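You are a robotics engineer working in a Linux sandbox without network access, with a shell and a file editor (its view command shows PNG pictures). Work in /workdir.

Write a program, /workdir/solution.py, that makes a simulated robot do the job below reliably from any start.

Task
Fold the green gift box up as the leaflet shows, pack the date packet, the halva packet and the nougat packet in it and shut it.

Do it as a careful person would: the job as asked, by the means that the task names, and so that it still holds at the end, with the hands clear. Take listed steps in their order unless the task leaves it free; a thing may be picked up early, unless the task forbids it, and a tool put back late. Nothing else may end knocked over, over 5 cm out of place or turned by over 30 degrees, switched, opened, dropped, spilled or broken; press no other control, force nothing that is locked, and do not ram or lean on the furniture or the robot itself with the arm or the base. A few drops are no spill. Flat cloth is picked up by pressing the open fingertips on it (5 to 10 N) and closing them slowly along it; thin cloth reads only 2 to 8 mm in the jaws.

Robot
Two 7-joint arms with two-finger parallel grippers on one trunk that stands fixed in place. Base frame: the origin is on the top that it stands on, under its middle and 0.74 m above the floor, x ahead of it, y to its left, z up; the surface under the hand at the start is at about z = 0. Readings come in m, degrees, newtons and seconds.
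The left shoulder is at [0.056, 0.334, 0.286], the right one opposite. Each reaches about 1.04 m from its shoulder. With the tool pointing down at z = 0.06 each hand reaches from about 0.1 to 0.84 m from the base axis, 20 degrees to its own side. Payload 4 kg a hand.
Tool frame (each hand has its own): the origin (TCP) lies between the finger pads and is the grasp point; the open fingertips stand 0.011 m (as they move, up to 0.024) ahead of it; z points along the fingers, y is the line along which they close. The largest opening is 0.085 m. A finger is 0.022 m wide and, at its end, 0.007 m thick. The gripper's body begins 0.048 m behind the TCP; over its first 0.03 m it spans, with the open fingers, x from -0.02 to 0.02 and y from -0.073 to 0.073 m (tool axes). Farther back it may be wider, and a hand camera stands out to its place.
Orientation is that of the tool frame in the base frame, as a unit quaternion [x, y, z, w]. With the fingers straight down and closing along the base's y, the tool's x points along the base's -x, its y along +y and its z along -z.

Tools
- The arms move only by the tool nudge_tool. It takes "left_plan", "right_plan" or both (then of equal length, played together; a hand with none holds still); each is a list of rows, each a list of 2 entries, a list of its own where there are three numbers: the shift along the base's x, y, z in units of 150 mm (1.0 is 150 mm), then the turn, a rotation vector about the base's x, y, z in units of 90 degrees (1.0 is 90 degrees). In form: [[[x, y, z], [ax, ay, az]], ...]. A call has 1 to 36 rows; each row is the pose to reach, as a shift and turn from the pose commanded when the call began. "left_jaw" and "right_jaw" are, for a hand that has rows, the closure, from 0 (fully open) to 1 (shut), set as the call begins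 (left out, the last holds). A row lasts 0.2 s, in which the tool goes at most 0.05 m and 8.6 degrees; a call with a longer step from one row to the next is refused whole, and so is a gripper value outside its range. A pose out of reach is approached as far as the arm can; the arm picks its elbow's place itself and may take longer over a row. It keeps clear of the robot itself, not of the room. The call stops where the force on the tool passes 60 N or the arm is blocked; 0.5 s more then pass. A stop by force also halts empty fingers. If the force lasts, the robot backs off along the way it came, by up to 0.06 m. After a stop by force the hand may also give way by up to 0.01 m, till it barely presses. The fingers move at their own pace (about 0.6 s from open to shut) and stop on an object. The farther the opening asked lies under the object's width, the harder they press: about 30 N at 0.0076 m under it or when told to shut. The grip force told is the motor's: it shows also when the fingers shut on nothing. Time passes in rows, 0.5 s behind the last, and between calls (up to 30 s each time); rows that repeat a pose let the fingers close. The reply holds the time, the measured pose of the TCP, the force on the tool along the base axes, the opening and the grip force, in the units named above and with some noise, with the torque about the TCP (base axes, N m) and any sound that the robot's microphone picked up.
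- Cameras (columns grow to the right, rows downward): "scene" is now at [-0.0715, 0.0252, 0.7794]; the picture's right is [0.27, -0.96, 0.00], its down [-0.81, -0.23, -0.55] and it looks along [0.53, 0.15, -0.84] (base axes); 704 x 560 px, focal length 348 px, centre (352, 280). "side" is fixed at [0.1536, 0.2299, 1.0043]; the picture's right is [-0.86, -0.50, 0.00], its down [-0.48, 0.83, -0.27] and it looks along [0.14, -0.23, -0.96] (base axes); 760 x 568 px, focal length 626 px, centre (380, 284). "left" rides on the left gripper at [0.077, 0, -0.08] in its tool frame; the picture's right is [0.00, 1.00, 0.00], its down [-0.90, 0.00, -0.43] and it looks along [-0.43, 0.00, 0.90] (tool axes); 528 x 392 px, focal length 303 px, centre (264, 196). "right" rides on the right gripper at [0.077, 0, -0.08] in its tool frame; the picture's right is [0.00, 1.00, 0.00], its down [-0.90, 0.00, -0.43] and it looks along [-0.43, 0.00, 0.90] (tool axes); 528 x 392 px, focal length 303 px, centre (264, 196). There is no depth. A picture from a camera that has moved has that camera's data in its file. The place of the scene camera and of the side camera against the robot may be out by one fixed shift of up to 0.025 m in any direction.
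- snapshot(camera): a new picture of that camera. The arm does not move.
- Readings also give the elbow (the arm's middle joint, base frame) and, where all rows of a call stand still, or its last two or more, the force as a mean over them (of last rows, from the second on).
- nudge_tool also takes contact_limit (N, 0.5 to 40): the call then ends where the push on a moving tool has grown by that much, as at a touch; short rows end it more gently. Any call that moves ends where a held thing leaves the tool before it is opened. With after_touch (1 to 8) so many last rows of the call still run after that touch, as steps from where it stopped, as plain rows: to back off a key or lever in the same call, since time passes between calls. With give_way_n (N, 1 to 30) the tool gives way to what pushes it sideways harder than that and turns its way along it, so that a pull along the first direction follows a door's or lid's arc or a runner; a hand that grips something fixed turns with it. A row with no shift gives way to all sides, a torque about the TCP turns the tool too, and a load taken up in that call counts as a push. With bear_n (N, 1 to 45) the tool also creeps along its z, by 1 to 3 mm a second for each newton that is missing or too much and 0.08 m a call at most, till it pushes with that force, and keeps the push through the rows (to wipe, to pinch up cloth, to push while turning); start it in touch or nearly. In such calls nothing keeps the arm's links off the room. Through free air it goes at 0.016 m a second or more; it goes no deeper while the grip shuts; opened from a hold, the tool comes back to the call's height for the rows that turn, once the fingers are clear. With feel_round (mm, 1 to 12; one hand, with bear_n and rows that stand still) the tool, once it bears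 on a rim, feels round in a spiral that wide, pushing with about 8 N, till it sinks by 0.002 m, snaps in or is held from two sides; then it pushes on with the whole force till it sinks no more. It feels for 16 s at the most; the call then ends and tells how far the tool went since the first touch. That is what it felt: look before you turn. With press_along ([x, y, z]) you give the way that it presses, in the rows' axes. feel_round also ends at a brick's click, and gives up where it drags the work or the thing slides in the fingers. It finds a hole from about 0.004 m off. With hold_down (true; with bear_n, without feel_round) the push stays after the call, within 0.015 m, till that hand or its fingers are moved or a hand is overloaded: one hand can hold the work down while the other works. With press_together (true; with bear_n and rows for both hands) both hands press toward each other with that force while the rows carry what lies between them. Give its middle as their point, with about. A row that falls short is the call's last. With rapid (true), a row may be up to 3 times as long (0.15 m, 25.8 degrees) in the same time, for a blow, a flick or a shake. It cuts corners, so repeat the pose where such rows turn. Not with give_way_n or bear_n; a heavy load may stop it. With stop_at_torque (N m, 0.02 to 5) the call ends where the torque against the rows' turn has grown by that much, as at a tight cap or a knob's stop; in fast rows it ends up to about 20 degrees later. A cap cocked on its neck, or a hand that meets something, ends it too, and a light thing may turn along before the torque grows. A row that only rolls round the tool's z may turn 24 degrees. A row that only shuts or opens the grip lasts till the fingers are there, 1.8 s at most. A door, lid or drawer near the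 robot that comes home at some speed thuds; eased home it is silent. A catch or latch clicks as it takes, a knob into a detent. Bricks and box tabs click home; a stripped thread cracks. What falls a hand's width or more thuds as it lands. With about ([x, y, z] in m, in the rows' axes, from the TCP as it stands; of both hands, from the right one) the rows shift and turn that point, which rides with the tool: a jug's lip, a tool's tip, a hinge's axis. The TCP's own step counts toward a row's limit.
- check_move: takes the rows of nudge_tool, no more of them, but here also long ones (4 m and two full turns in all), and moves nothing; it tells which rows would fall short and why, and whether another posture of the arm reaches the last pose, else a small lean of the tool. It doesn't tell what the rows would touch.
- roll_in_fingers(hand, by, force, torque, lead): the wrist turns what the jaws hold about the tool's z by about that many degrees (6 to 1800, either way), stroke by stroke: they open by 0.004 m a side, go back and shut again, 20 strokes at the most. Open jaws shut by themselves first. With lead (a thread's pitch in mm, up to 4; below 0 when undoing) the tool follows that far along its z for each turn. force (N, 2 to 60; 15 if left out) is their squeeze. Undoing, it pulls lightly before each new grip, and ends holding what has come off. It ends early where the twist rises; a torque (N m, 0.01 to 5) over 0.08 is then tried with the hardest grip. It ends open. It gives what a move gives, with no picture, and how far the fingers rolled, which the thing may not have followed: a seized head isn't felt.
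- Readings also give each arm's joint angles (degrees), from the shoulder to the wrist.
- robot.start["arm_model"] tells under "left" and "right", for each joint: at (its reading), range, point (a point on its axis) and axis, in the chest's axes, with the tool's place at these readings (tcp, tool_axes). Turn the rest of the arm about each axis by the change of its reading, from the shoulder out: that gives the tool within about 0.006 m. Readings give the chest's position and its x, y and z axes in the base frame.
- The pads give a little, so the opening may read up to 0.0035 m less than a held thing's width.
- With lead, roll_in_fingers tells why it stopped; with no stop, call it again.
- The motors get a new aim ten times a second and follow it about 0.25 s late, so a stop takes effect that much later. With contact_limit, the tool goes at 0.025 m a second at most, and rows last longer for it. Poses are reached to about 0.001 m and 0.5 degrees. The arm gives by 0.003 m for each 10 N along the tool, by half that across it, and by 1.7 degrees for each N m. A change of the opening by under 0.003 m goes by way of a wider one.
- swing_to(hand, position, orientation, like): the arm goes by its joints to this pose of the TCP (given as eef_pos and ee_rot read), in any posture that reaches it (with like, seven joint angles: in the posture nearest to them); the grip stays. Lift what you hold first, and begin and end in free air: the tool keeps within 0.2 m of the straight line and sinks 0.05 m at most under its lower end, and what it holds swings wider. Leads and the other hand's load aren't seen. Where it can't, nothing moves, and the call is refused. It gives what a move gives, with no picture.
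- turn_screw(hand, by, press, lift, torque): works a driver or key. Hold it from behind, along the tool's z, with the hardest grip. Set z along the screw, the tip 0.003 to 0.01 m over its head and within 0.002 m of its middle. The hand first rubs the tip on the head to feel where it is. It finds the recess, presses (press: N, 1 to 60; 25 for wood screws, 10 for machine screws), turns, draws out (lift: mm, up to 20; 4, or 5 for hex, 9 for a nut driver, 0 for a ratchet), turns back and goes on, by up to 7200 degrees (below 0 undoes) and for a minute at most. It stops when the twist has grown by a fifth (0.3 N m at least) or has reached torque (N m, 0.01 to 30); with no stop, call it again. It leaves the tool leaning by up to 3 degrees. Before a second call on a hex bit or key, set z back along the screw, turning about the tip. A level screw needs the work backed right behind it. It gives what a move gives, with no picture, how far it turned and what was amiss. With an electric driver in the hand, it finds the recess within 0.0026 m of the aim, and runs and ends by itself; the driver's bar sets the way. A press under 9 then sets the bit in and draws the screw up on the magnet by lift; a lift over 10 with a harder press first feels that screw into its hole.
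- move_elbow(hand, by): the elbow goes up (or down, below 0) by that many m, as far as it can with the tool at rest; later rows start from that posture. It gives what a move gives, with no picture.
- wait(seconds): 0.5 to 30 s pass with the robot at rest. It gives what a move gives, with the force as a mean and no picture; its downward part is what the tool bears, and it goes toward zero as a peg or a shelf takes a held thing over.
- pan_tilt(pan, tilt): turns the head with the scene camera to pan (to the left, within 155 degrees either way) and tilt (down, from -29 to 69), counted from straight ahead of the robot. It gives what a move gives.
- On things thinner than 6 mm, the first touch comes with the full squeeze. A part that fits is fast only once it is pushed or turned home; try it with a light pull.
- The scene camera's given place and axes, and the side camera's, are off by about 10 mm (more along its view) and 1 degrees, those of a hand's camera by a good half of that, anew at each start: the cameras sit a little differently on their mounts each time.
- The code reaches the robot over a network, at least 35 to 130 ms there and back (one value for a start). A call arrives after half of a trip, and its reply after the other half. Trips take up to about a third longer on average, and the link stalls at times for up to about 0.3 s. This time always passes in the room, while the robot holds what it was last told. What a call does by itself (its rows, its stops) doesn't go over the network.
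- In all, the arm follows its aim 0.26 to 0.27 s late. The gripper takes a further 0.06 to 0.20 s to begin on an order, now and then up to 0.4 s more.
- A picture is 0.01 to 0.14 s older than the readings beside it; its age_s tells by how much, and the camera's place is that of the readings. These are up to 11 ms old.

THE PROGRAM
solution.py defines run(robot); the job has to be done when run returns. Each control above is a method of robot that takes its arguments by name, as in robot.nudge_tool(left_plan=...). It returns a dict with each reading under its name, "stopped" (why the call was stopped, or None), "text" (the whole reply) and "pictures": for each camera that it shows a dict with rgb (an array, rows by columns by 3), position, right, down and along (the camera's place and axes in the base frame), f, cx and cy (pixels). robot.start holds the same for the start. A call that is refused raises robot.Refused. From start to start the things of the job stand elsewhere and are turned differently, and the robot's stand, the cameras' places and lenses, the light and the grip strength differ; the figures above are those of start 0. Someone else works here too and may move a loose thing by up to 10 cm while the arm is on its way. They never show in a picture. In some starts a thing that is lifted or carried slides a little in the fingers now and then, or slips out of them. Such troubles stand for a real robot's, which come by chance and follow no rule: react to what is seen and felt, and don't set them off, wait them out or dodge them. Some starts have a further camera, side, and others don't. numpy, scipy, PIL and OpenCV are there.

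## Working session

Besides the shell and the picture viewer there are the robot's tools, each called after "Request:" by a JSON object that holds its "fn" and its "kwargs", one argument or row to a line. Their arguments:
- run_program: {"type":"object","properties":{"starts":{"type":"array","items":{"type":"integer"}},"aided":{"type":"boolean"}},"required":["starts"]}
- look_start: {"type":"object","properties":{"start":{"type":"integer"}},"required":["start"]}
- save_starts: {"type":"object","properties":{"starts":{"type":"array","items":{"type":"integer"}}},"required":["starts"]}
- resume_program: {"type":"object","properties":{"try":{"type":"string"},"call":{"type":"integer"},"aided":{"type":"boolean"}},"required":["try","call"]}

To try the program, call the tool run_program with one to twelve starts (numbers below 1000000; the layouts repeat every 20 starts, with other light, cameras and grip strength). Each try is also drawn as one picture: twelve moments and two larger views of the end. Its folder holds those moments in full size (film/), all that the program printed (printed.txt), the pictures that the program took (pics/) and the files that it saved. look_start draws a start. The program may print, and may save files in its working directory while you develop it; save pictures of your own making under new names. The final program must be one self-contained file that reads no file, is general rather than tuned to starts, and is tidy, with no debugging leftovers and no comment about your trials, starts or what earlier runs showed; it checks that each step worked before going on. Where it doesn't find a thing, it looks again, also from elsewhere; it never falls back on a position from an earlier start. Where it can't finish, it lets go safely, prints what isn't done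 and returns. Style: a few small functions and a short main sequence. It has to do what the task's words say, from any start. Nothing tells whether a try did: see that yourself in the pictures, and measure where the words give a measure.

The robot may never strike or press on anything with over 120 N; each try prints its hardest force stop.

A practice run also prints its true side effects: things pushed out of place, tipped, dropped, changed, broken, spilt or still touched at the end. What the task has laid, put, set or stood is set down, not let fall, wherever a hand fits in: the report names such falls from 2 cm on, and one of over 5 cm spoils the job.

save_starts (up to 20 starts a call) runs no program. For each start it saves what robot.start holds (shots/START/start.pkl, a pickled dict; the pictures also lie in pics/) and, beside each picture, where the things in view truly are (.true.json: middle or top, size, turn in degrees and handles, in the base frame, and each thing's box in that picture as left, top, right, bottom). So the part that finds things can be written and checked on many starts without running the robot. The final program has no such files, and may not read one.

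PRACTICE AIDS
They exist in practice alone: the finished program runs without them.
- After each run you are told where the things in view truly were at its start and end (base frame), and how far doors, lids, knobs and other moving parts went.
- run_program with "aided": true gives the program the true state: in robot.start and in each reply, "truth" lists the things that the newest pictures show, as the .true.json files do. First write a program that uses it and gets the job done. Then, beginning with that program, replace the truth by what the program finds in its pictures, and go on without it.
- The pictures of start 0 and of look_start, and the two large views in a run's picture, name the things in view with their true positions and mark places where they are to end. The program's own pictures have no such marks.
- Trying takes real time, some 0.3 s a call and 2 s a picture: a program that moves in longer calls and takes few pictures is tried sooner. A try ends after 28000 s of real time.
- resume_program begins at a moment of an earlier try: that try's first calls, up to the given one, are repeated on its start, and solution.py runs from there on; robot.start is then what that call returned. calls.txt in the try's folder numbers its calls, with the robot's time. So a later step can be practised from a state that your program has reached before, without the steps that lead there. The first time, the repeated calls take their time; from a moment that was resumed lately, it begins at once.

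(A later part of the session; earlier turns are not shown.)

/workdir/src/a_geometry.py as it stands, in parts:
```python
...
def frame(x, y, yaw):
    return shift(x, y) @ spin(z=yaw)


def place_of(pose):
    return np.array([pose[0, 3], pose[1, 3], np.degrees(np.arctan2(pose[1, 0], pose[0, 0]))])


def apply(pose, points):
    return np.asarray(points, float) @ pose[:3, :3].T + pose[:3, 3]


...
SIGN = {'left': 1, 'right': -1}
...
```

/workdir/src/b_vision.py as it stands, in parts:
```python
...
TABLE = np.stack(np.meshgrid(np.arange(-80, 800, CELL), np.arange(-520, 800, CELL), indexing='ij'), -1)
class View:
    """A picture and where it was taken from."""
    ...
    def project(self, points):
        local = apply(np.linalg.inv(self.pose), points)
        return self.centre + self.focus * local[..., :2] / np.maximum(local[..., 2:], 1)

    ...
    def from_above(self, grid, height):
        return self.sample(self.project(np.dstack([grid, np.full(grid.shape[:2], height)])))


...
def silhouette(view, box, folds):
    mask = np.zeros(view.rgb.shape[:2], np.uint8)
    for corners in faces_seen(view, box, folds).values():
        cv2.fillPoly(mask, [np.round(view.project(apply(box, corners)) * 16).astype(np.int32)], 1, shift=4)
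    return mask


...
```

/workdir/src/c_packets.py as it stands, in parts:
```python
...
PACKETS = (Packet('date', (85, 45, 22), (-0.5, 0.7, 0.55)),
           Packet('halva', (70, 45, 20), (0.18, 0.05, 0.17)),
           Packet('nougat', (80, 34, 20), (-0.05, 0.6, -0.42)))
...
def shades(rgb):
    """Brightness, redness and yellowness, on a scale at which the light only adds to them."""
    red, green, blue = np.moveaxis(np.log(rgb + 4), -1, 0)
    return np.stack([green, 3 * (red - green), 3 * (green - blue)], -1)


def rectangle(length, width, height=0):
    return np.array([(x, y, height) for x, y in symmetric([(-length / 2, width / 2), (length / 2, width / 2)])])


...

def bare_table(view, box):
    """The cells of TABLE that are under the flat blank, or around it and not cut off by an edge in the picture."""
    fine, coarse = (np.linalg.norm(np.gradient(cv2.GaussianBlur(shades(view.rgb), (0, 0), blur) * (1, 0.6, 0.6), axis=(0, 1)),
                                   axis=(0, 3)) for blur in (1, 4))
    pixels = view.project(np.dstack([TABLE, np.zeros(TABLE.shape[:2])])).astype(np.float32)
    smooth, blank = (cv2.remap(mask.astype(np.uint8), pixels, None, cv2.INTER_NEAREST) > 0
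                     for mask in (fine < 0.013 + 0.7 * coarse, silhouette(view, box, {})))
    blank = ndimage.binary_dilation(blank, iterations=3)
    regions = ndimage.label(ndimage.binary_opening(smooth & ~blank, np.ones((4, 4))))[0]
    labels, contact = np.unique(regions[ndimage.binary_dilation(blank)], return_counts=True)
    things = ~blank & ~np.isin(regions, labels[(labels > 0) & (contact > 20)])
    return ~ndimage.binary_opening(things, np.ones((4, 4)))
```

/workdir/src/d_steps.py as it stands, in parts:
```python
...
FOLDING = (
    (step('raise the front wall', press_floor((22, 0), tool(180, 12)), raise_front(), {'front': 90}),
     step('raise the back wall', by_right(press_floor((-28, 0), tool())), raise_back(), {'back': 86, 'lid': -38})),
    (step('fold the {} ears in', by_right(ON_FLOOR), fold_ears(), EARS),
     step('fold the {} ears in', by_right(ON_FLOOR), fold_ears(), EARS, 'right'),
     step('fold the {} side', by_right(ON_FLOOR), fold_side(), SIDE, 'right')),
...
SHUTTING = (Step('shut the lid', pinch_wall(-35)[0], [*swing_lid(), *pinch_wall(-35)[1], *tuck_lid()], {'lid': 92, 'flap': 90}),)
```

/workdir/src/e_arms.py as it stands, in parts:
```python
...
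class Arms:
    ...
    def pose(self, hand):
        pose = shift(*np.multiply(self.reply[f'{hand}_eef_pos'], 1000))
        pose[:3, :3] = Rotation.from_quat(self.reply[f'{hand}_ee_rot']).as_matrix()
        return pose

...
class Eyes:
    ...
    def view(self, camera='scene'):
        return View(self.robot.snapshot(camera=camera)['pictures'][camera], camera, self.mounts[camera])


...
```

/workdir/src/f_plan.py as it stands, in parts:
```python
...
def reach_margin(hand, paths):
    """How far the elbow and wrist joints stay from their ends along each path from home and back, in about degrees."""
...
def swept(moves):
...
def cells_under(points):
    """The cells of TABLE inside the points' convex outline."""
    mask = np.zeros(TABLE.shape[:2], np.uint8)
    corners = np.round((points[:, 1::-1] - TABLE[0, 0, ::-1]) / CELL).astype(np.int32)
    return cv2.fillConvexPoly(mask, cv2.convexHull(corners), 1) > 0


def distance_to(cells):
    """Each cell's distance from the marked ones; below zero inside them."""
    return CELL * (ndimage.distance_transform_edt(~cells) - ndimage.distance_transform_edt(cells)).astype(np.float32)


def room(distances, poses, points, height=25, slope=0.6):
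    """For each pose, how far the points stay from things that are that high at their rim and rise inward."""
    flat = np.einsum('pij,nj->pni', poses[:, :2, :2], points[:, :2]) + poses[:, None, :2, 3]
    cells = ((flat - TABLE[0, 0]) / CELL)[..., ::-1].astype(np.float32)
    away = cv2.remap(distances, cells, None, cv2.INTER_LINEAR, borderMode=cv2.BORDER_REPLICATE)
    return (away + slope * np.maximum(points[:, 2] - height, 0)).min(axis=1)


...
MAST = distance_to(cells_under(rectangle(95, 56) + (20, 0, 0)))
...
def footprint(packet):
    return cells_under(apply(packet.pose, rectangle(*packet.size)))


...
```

```bash
cd /workdir/src; cat > t_dbg.py <<'EOF'
import sys,pickle,time
exec(''.join(open(f).read() for f in('a_geometry.py','b_vision.py','c_packets.py','d_steps.py','e_arms.py','f_plan.py')))
np.set_printoptions(precision=0,suppress=True,linewidth=200)
D=pickle.load(open('/tmp/D.pkl','rb'))
def maps(n):
    d=D[n]; v=View(d['pic'],'scene',d['mount']); bare=bare_table(v,d['box']); P=[p._replace(pose=d['packets'][p.name]) for p in PACKETS]
    for p in P:
        top=apply(p.pose,rectangle(*p.size)); e=v.pose[:3,3]; bare|=ndimage.binary_dilation(cells_under(np.vstack([top,e+(top-e)*e[2]/(e[2]-p.size[2])])),iterations=5)
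    return distance_to(ndimage.binary_opening(~bare,np.ones((4,4)))),P,d['box']
def show(n,si,place=None):
    things,P,box=maps(n); pose=(box if place is None else frame(*place))[None]
    print(n,place_of(pose[0]))
    for s in (FOLDING+(SHUTTING,))[si]:
        moves=s.hold+s.work; o='   %-24s'%s.name
        for hand in SIGN:
            path=np.array([p for m in moves if m.hand==hand for p in m.path]); pts=swept([m for m in moves if m.hand==hand])
            k=np.argmin([room(things,pose,p[None])[0] for p in pts])
            o+=' %s reach %3.0f mast %3.0f things %3.0f at %s'%(hand[0],reach_margin(hand,pose[:,None]@path)[0],room(MAST,pose,pts,height=np.inf)[0],room(things,pose,pts)[0],apply(pose[0],pts[k]))
        print(o)
if __name__=='__main__':
    for n in (0,3,5,7,13,14): show(n,0)
    show(7,1,(330,140,18)); show(7,1,(360,140,0)); show(0,1,(345,100,0)); show(0,2,(345,100,0));show(0,3,(345,100,0));show(0,4,(345,100,0))
    ims=[]
    for n in (0,7,13,14):
        things,P,box=maps(n); im=np.dstack([(things>0)*200]*3).astype(np.uint8); im[cells_under(apply(box,rectangle(118,196)))]=(0,160,0)
        for p in P: im[footprint(p)]=(0,0,255)
        ims.append(im[::-1,::-1])
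    cv2.imwrite('../v/m.png',cv2.resize(np.vstack([np.hstack(ims[:2]),np.hstack(ims[2:])]),None,fx=2,fy=2,interpolation=0))
EOF
python3 t_dbg.py
```

```text
0 [296. 107.  -3.]
   raise the front wall     l reach  32 mast 234 things 188 at [427. 120.  58.] r reach  30 mast  60 things  60 at [141.  68.  -1.]
   raise the back wall      l reach   6 mast 241 things -21 at [617. 137.  -0.] r reach  30 mast 123 things 133 at [172.  93.  79.]
3 [285. 133.   8.]
   raise the front wall     l reach  25 mast 237 things 208 at [336. 202.  86.] r reach  30 mast  44 things  50 at [94. 86. 22.]
   raise the back wall      l reach  14 mast 245 things   9 at [595. 208.  -0.] r reach  29 mast 119 things 127 at [166.  96.  79.]
5 [334.  67.   9.]
   raise the front wall     l reach  39 mast 274 things 156 at [466.  68.  58.] r reach  22 mast  37 things  19 at [105.  21.  60.]
   raise the back wall      l reach   2 mast 283 things -21 at [641. 163.  -0.] r reach  30 mast 146 things 144 at [213.  48.  79.]
7 [347. 102.  32.]
   raise the front wall     l reach  33 mast 284 things 156 at [468. 154.  58.] r reach   8 mast  68 things  49 at [136.   6.  60.]
   raise the back wall      l reach  15 mast 292 things -21 at [592. 311.  -0.] r reach  30 mast 166 things 161 at [232.  54.  79.]
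13 [352. 124.  33.]
   raise the front wall     l reach  32 mast 297 things 133 at [472. 178.  58.] r reach  12 mast  75 things  61 at [143.  24.  60.]
   raise the back wall      l reach  15 mast 305 things  -9 at [636. 252.  -0.] r reach  26 mast 176 things 146 at [345.  46.  92.]
14 [325. 358. -26.]
   raise the front wall     l reach  21 mast 364 things 138 at [339. 361.   7.] r reach -21 mast 331 things -57 at [143. 483.  60.]
   raise the back wall      l reach   4 mast 358 things -19 at [632. 261.  -0.] r reach -15 mast 350 things  39 at [223. 430.  79.]
7 [330. 140.  18.]
   fold the left ears in    l reach -10 mast 184 things  -6 at [378. 435.  93.] r reach  30 mast 231 things 127 at [412.  -3.  56.]
   fold the right ears in   l reach -20 mast 244 things 105 at [312. 304.  56.] r reach  29 mast 147 things  11 at [507. -96.  76.]
   fold the right side      l reach -20 mast 244 things 105 at [312. 304.  56.] r reach  26 mast 193 things  18 at [ 380. -114.   -0.]
7 [360. 140.   0.]
   fold the left ears in    l reach   9 mast 237 things -27 at [417. 385.  45.] r reach  30 mast 240 things 121 at [394. -21.  56.]
   fold the right ears in   l reach  19 mast 292 things  65 at [394. 301.  56.] r reach  22 mast 135 things -10 at [ 484. -137.   83.]
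   fold the right side      l reach  19 mast 292 things  65 at [394. 301.  56.] r reach  20 mast 197 things  15 at [ 329. -117.   -0.]
0 [345. 100.   0.]
   fold the left ears in    l reach   6 mast 201 things  28 at [440. 379.  76.] r reach  30 mast 222 things 139 at [339. -65.  58.]
   fold the right ears in   l reach  18 mast 258 things 135 at [339. 265.  58.] r reach  17 mast 120 things  35 at [ 440. -179.   76.]
   fold the right side      l reach  18 mast 258 things 135 at [339. 265.  58.] r reach  12 mast 182 things  27 at [ 314. -157.   -0.]
0 [345. 100.   0.]
   fold the left side       l reach  -2 mast 229 things  23 at [314. 357.  -0.] r reach  30 mast 182 things 170 at [334. -14.  25.]
0 [345. 100.   0.]
   fold the left wing       l reach  17 mast 335 things  57 at [586. 293. 101.] r reach  30 mast 182 things 170 at [334. -14.  25.]
0 [345. 100.   0.]
   fold the right wing      l reach  16 mast 234 things 166 at [334. 214.  25.] r reach   5 mast 310 things  83 at [586. -93. 101.]
   fold the flap            l reach  10 mast 208 things 166 at [299. 214.  25.] r reach   1 mast 323 things 141 at [533.  76. 154.]
```

View /workdir/v/m.png

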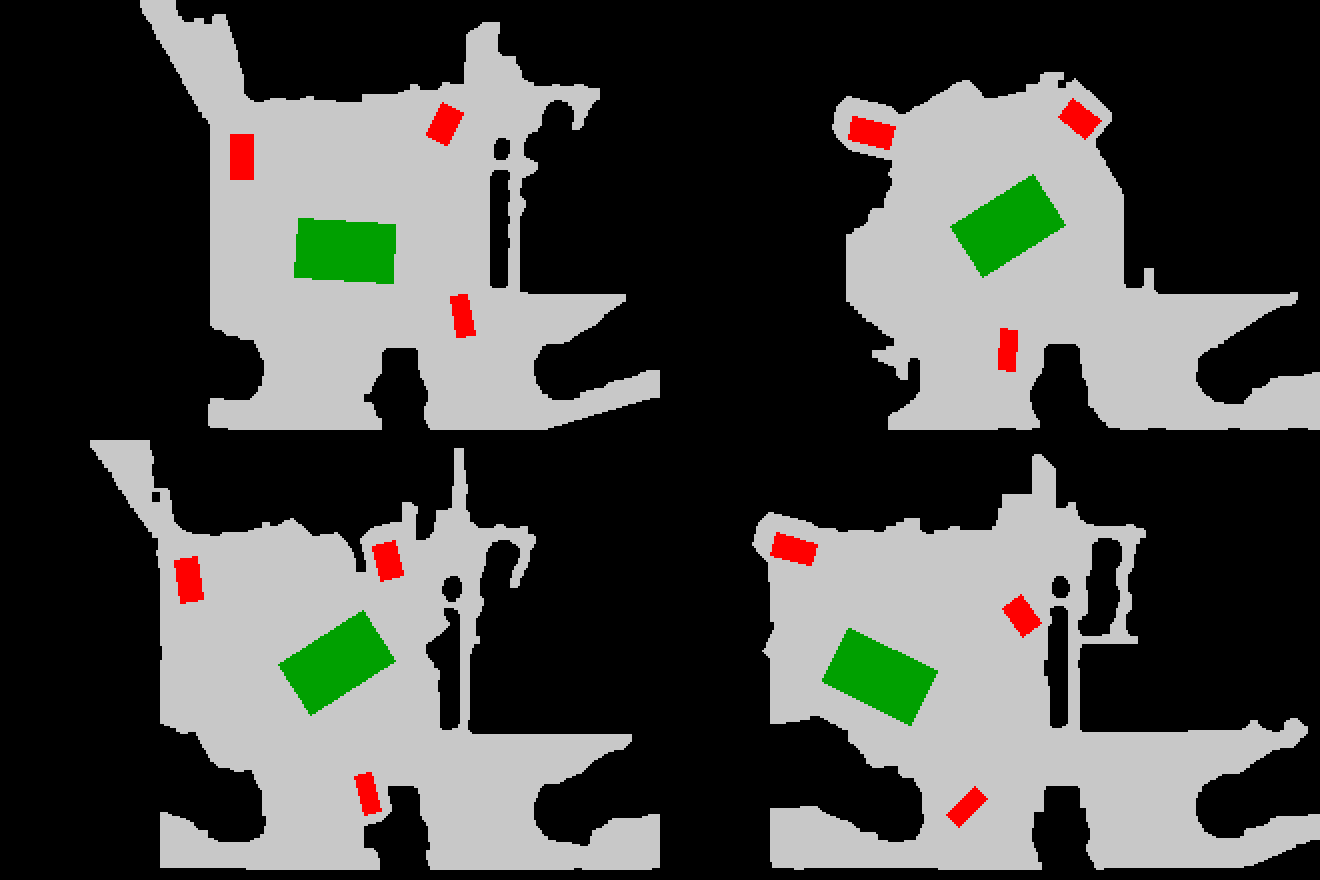

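```bash
cd /workdir/src; cat > t_ov.py <<'EOF'
from t_dbg import *
ims=[]
for n in map(int,sys.argv[1:]):
    d=D[n]; v=View(d['pic'],'scene',d['mount']); things,P,box=maps(n)
    G=np.stack(np.meshgrid(np.arange(-80,800,2),np.arange(-520,800,2),indexing='ij'),-1)
    im=np.clip(v.from_above(G,0),0,255).astype(np.uint8).copy()
    m=cv2.resize((things>0).astype(np.uint8),im.shape[1::-1],interpolation=0)
    cs,_=cv2.findContours(m,cv2.RETR_LIST,cv2.CHAIN_APPROX_NONE); cv2.drawContours(im,cs,-1,(255,0,0),1)
    for x in (600,635): cv2.line(im,(0,(x+80)//2),(40,(x+80)//2),(0,0,255),1)
    ims.append(im[::-1,::-1,::-1])
cv2.imwrite('../v/m.png',np.vstack([np.hstack(ims[i:i+2]) for i in range(0,len(ims),2)]))
EOF
python3 t_ov.py 0 7 13 14; python3 - <<'EOF'
import json
for n in (0,7):
    for t in json.load(open(f'/workdir/shots/{n}/pics/000_scene.true.json')).get('things',[]) if isinstance(json.load(open(f'/workdir/shots/{n}/pics/000_scene.true.json')),dict) else json.load(open(f'/workdir/shots/{n}/pics/000_scene.true.json')):
        if not t['name'].startswith('green gift box '): print(n,{k:v for k,v in t.items() if k in('name','centre','size','yaw','top')})
EOF
```

```text
0 {'name': 'green gift box', 'centre': [0.296, 0.107, 0.002], 'size': [0.196, 0.118, 0.003], 'yaw': -93.0}
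0 {'name': 'date packet', 'centre': [0.484, 0.315, 0.011], 'size': [0.085, 0.045, 0.022], 'yaw': 0.0}
0 {'name': 'halva packet', 'centre': [0.55, -0.092, 0.01], 'size': [0.07, 0.045, 0.02], 'yaw': -25.0}
0 {'name': 'nougat packet', 'centre': [0.166, -0.127, 0.01], 'size': [0.08, 0.034, 0.02], 'yaw': -169.0}
0 {'name': 'brass thumb nut', 'centre': [0.495, -0.205, 0.007], 'size': [0.025, 0.025, 0.013], 'yaw': 0.0}
0 {'name': 'tea glass', 'centre': [0.42, -0.28, 0.038], 'size': [0.047, 0.047, 0.077], 'yaw': 0.0}
0 {'name': 'wooden handle bar', 'centre': [0.335, -0.2, 0.007], 'size': [0.216, 0.024, 0.013], 'yaw': 0.0}
0 {'name': 'tea glass', 'centre': [0.5, -0.285, 0.038], 'size': [0.047, 0.047, 0.077], 'yaw': 0.0}
7 {'name': 'green gift box', 'centre': [0.347, 0.102, 0.002], 'size': [0.196, 0.118, 0.003], 'yaw': -58.0}
7 {'name': 'date packet', 'centre': [0.532, 0.375, 0.011], 'size': [0.085, 0.045, 0.022], 'yaw': 76.0}
7 {'name': 'halva packet', 'centre': [0.56, -0.041, 0.01], 'size': [0.07, 0.045, 0.02], 'yaw': -131.0}
7 {'name': 'nougat packet', 'centre': [0.099, 0.102, 0.01], 'size': [0.08, 0.034, 0.02], 'yaw': -4.0}
```

View /workdir/v/m.png

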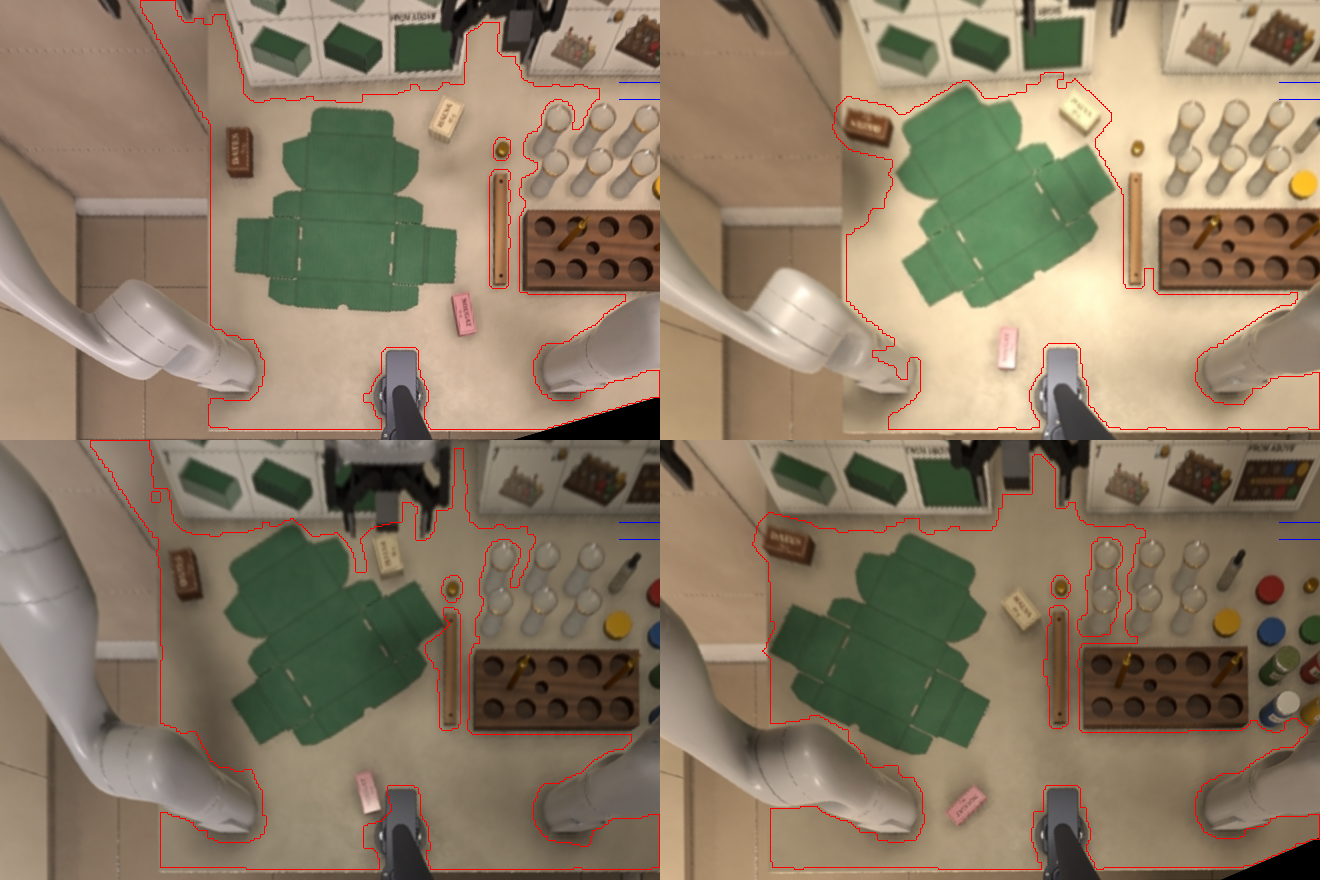

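```bash
cd /workdir/src; cat > t_ov2.py <<'EOF'
from t_dbg import *
ims=[]
for n in map(int,sys.argv[1:]):
    d=D[n]; v=View(d['pic'],'scene',d['mount'])
    fine, coarse = (np.linalg.norm(np.gradient(cv2.GaussianBlur(shades(v.rgb), (0, 0), blur) * (1, 0.6, 0.6), axis=(0, 1)), axis=(0, 3)) for blur in (1, 4))
    S=shades(v.rgb)*(1,.6,.6)
    lap=np.linalg.norm(cv2.GaussianBlur(S,(0,0),1)-cv2.GaussianBlur(S,(0,0),2.5),axis=2)
    a=np.clip((fine-0.7*coarse)/0.04,0,1)*255; b=np.clip(lap/0.06,0,1)*255
    ims.append(np.hstack([v.rgb[...,::-1],np.dstack([a]*3),np.dstack([b]*3)])[60:480])
cv2.imwrite('../v/m.png',np.vstack(ims))
EOF
python3 t_ov2.py 0 7 13
```

```text
[ WARN:0@2.391] global loadsave.cpp:1063 imwrite_ Unsupported depth image for selected encoder is fallbacked to CV_8U.
```

View /workdir/v/m.png

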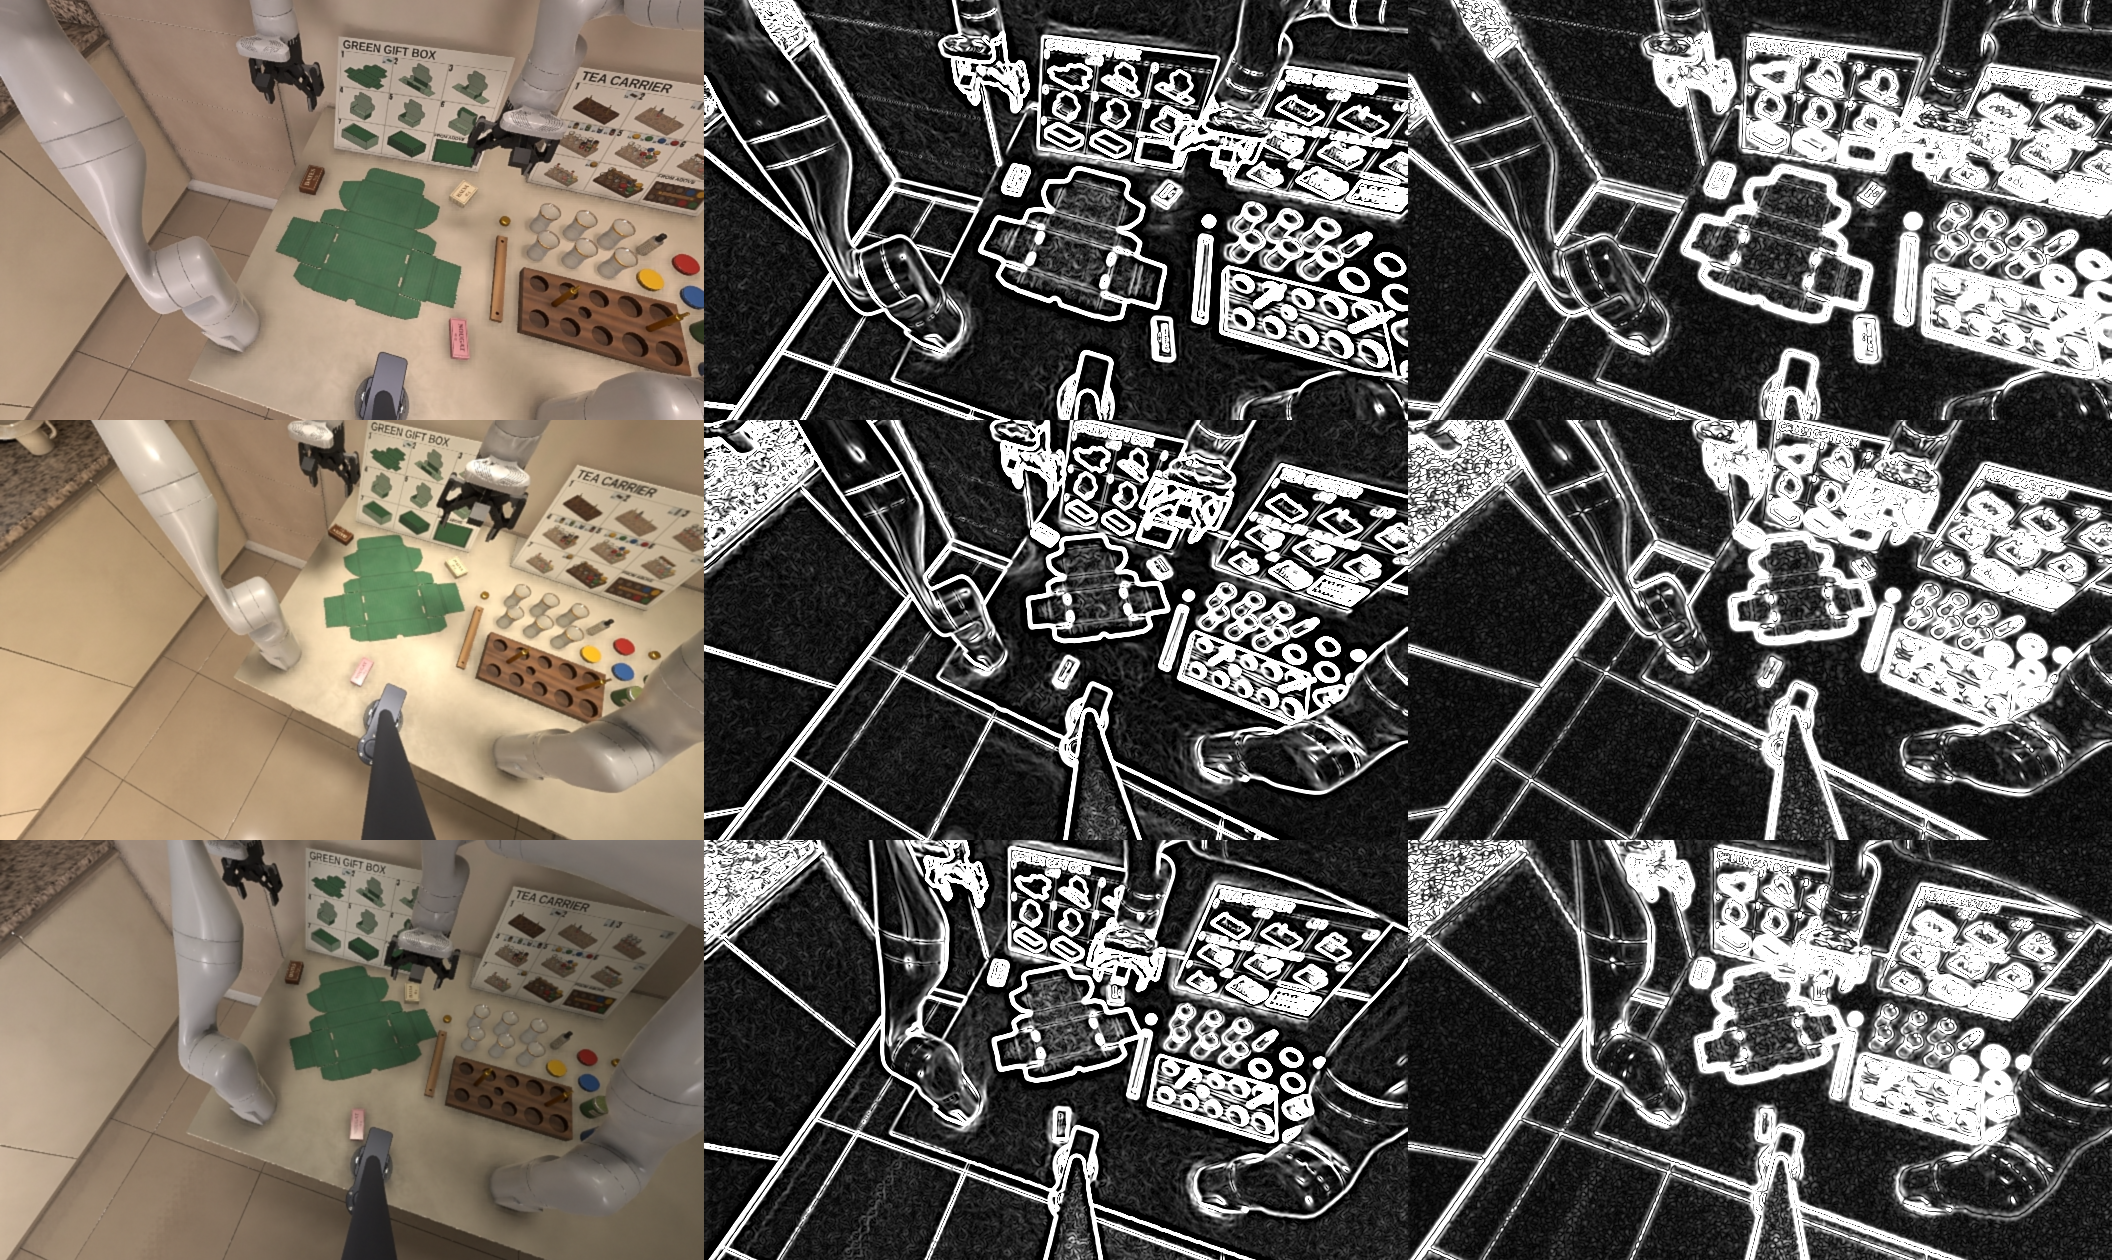

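```bash
cd /workdir/src; python3 - <<'EOF'
s=open('c_packets.py').read()
i=s.index('def bare_table')
s=s[:i]+'''def bare_table(view, box):
    """The cells of TABLE that are under the flat blank, or around it and not cut off by an edge in the picture."""
    fine, coarse = (cv2.GaussianBlur(shades(view.rgb) * (1, 0.5, 0.5), (0, 0), blur) for blur in (1, 1.8))
    pixels = view.project(np.dstack([TABLE, np.zeros(TABLE.shape[:2])])).astype(np.float32)
    edges = cv2.remap(cv2.dilate(np.linalg.norm(fine - coarse, axis=2), np.ones((2, 2))), pixels, None, cv2.INTER_LINEAR)
    blank = ndimage.binary_dilation(cv2.remap(silhouette(view, box, {}), pixels, None, cv2.INTER_NEAREST), iterations=3)
    smooth = ndimage.binary_opening((edges < 0.013) & ~blank, np.ones((4, 4)))
    regions = ndimage.label(smooth)[0]
    labels, contact = np.unique(regions[ndimage.binary_dilation(blank, iterations=3)], return_counts=True)
    things = ~blank & ~np.isin(regions, labels[(labels > 0) & (contact > 20)])
    return ~ndimage.binary_opening(things, np.ones((4, 4)))
'''
open('c_packets.py','w').write(s)
s=open('t_ov.py').read()
s=s.replace("ims.append(im[::-1,::-1,::-1])","ims.append(cv2.resize(np.ascontiguousarray(im[::-1,::-1,::-1][30:,80:600]),None,fx=.75,fy=.75,interpolation=cv2.INTER_AREA))").replace("ims[i:i+2]) for i in range(0,len(ims),2)","ims[i:i+5]) for i in range(0,len(ims),5)").replace("(255,0,0),1","(255,0,0),2")
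open('t_ov.py','w').write(s)
EOF
python3 t_ov.py $(seq 0 19)
```

```text
(no output)
```

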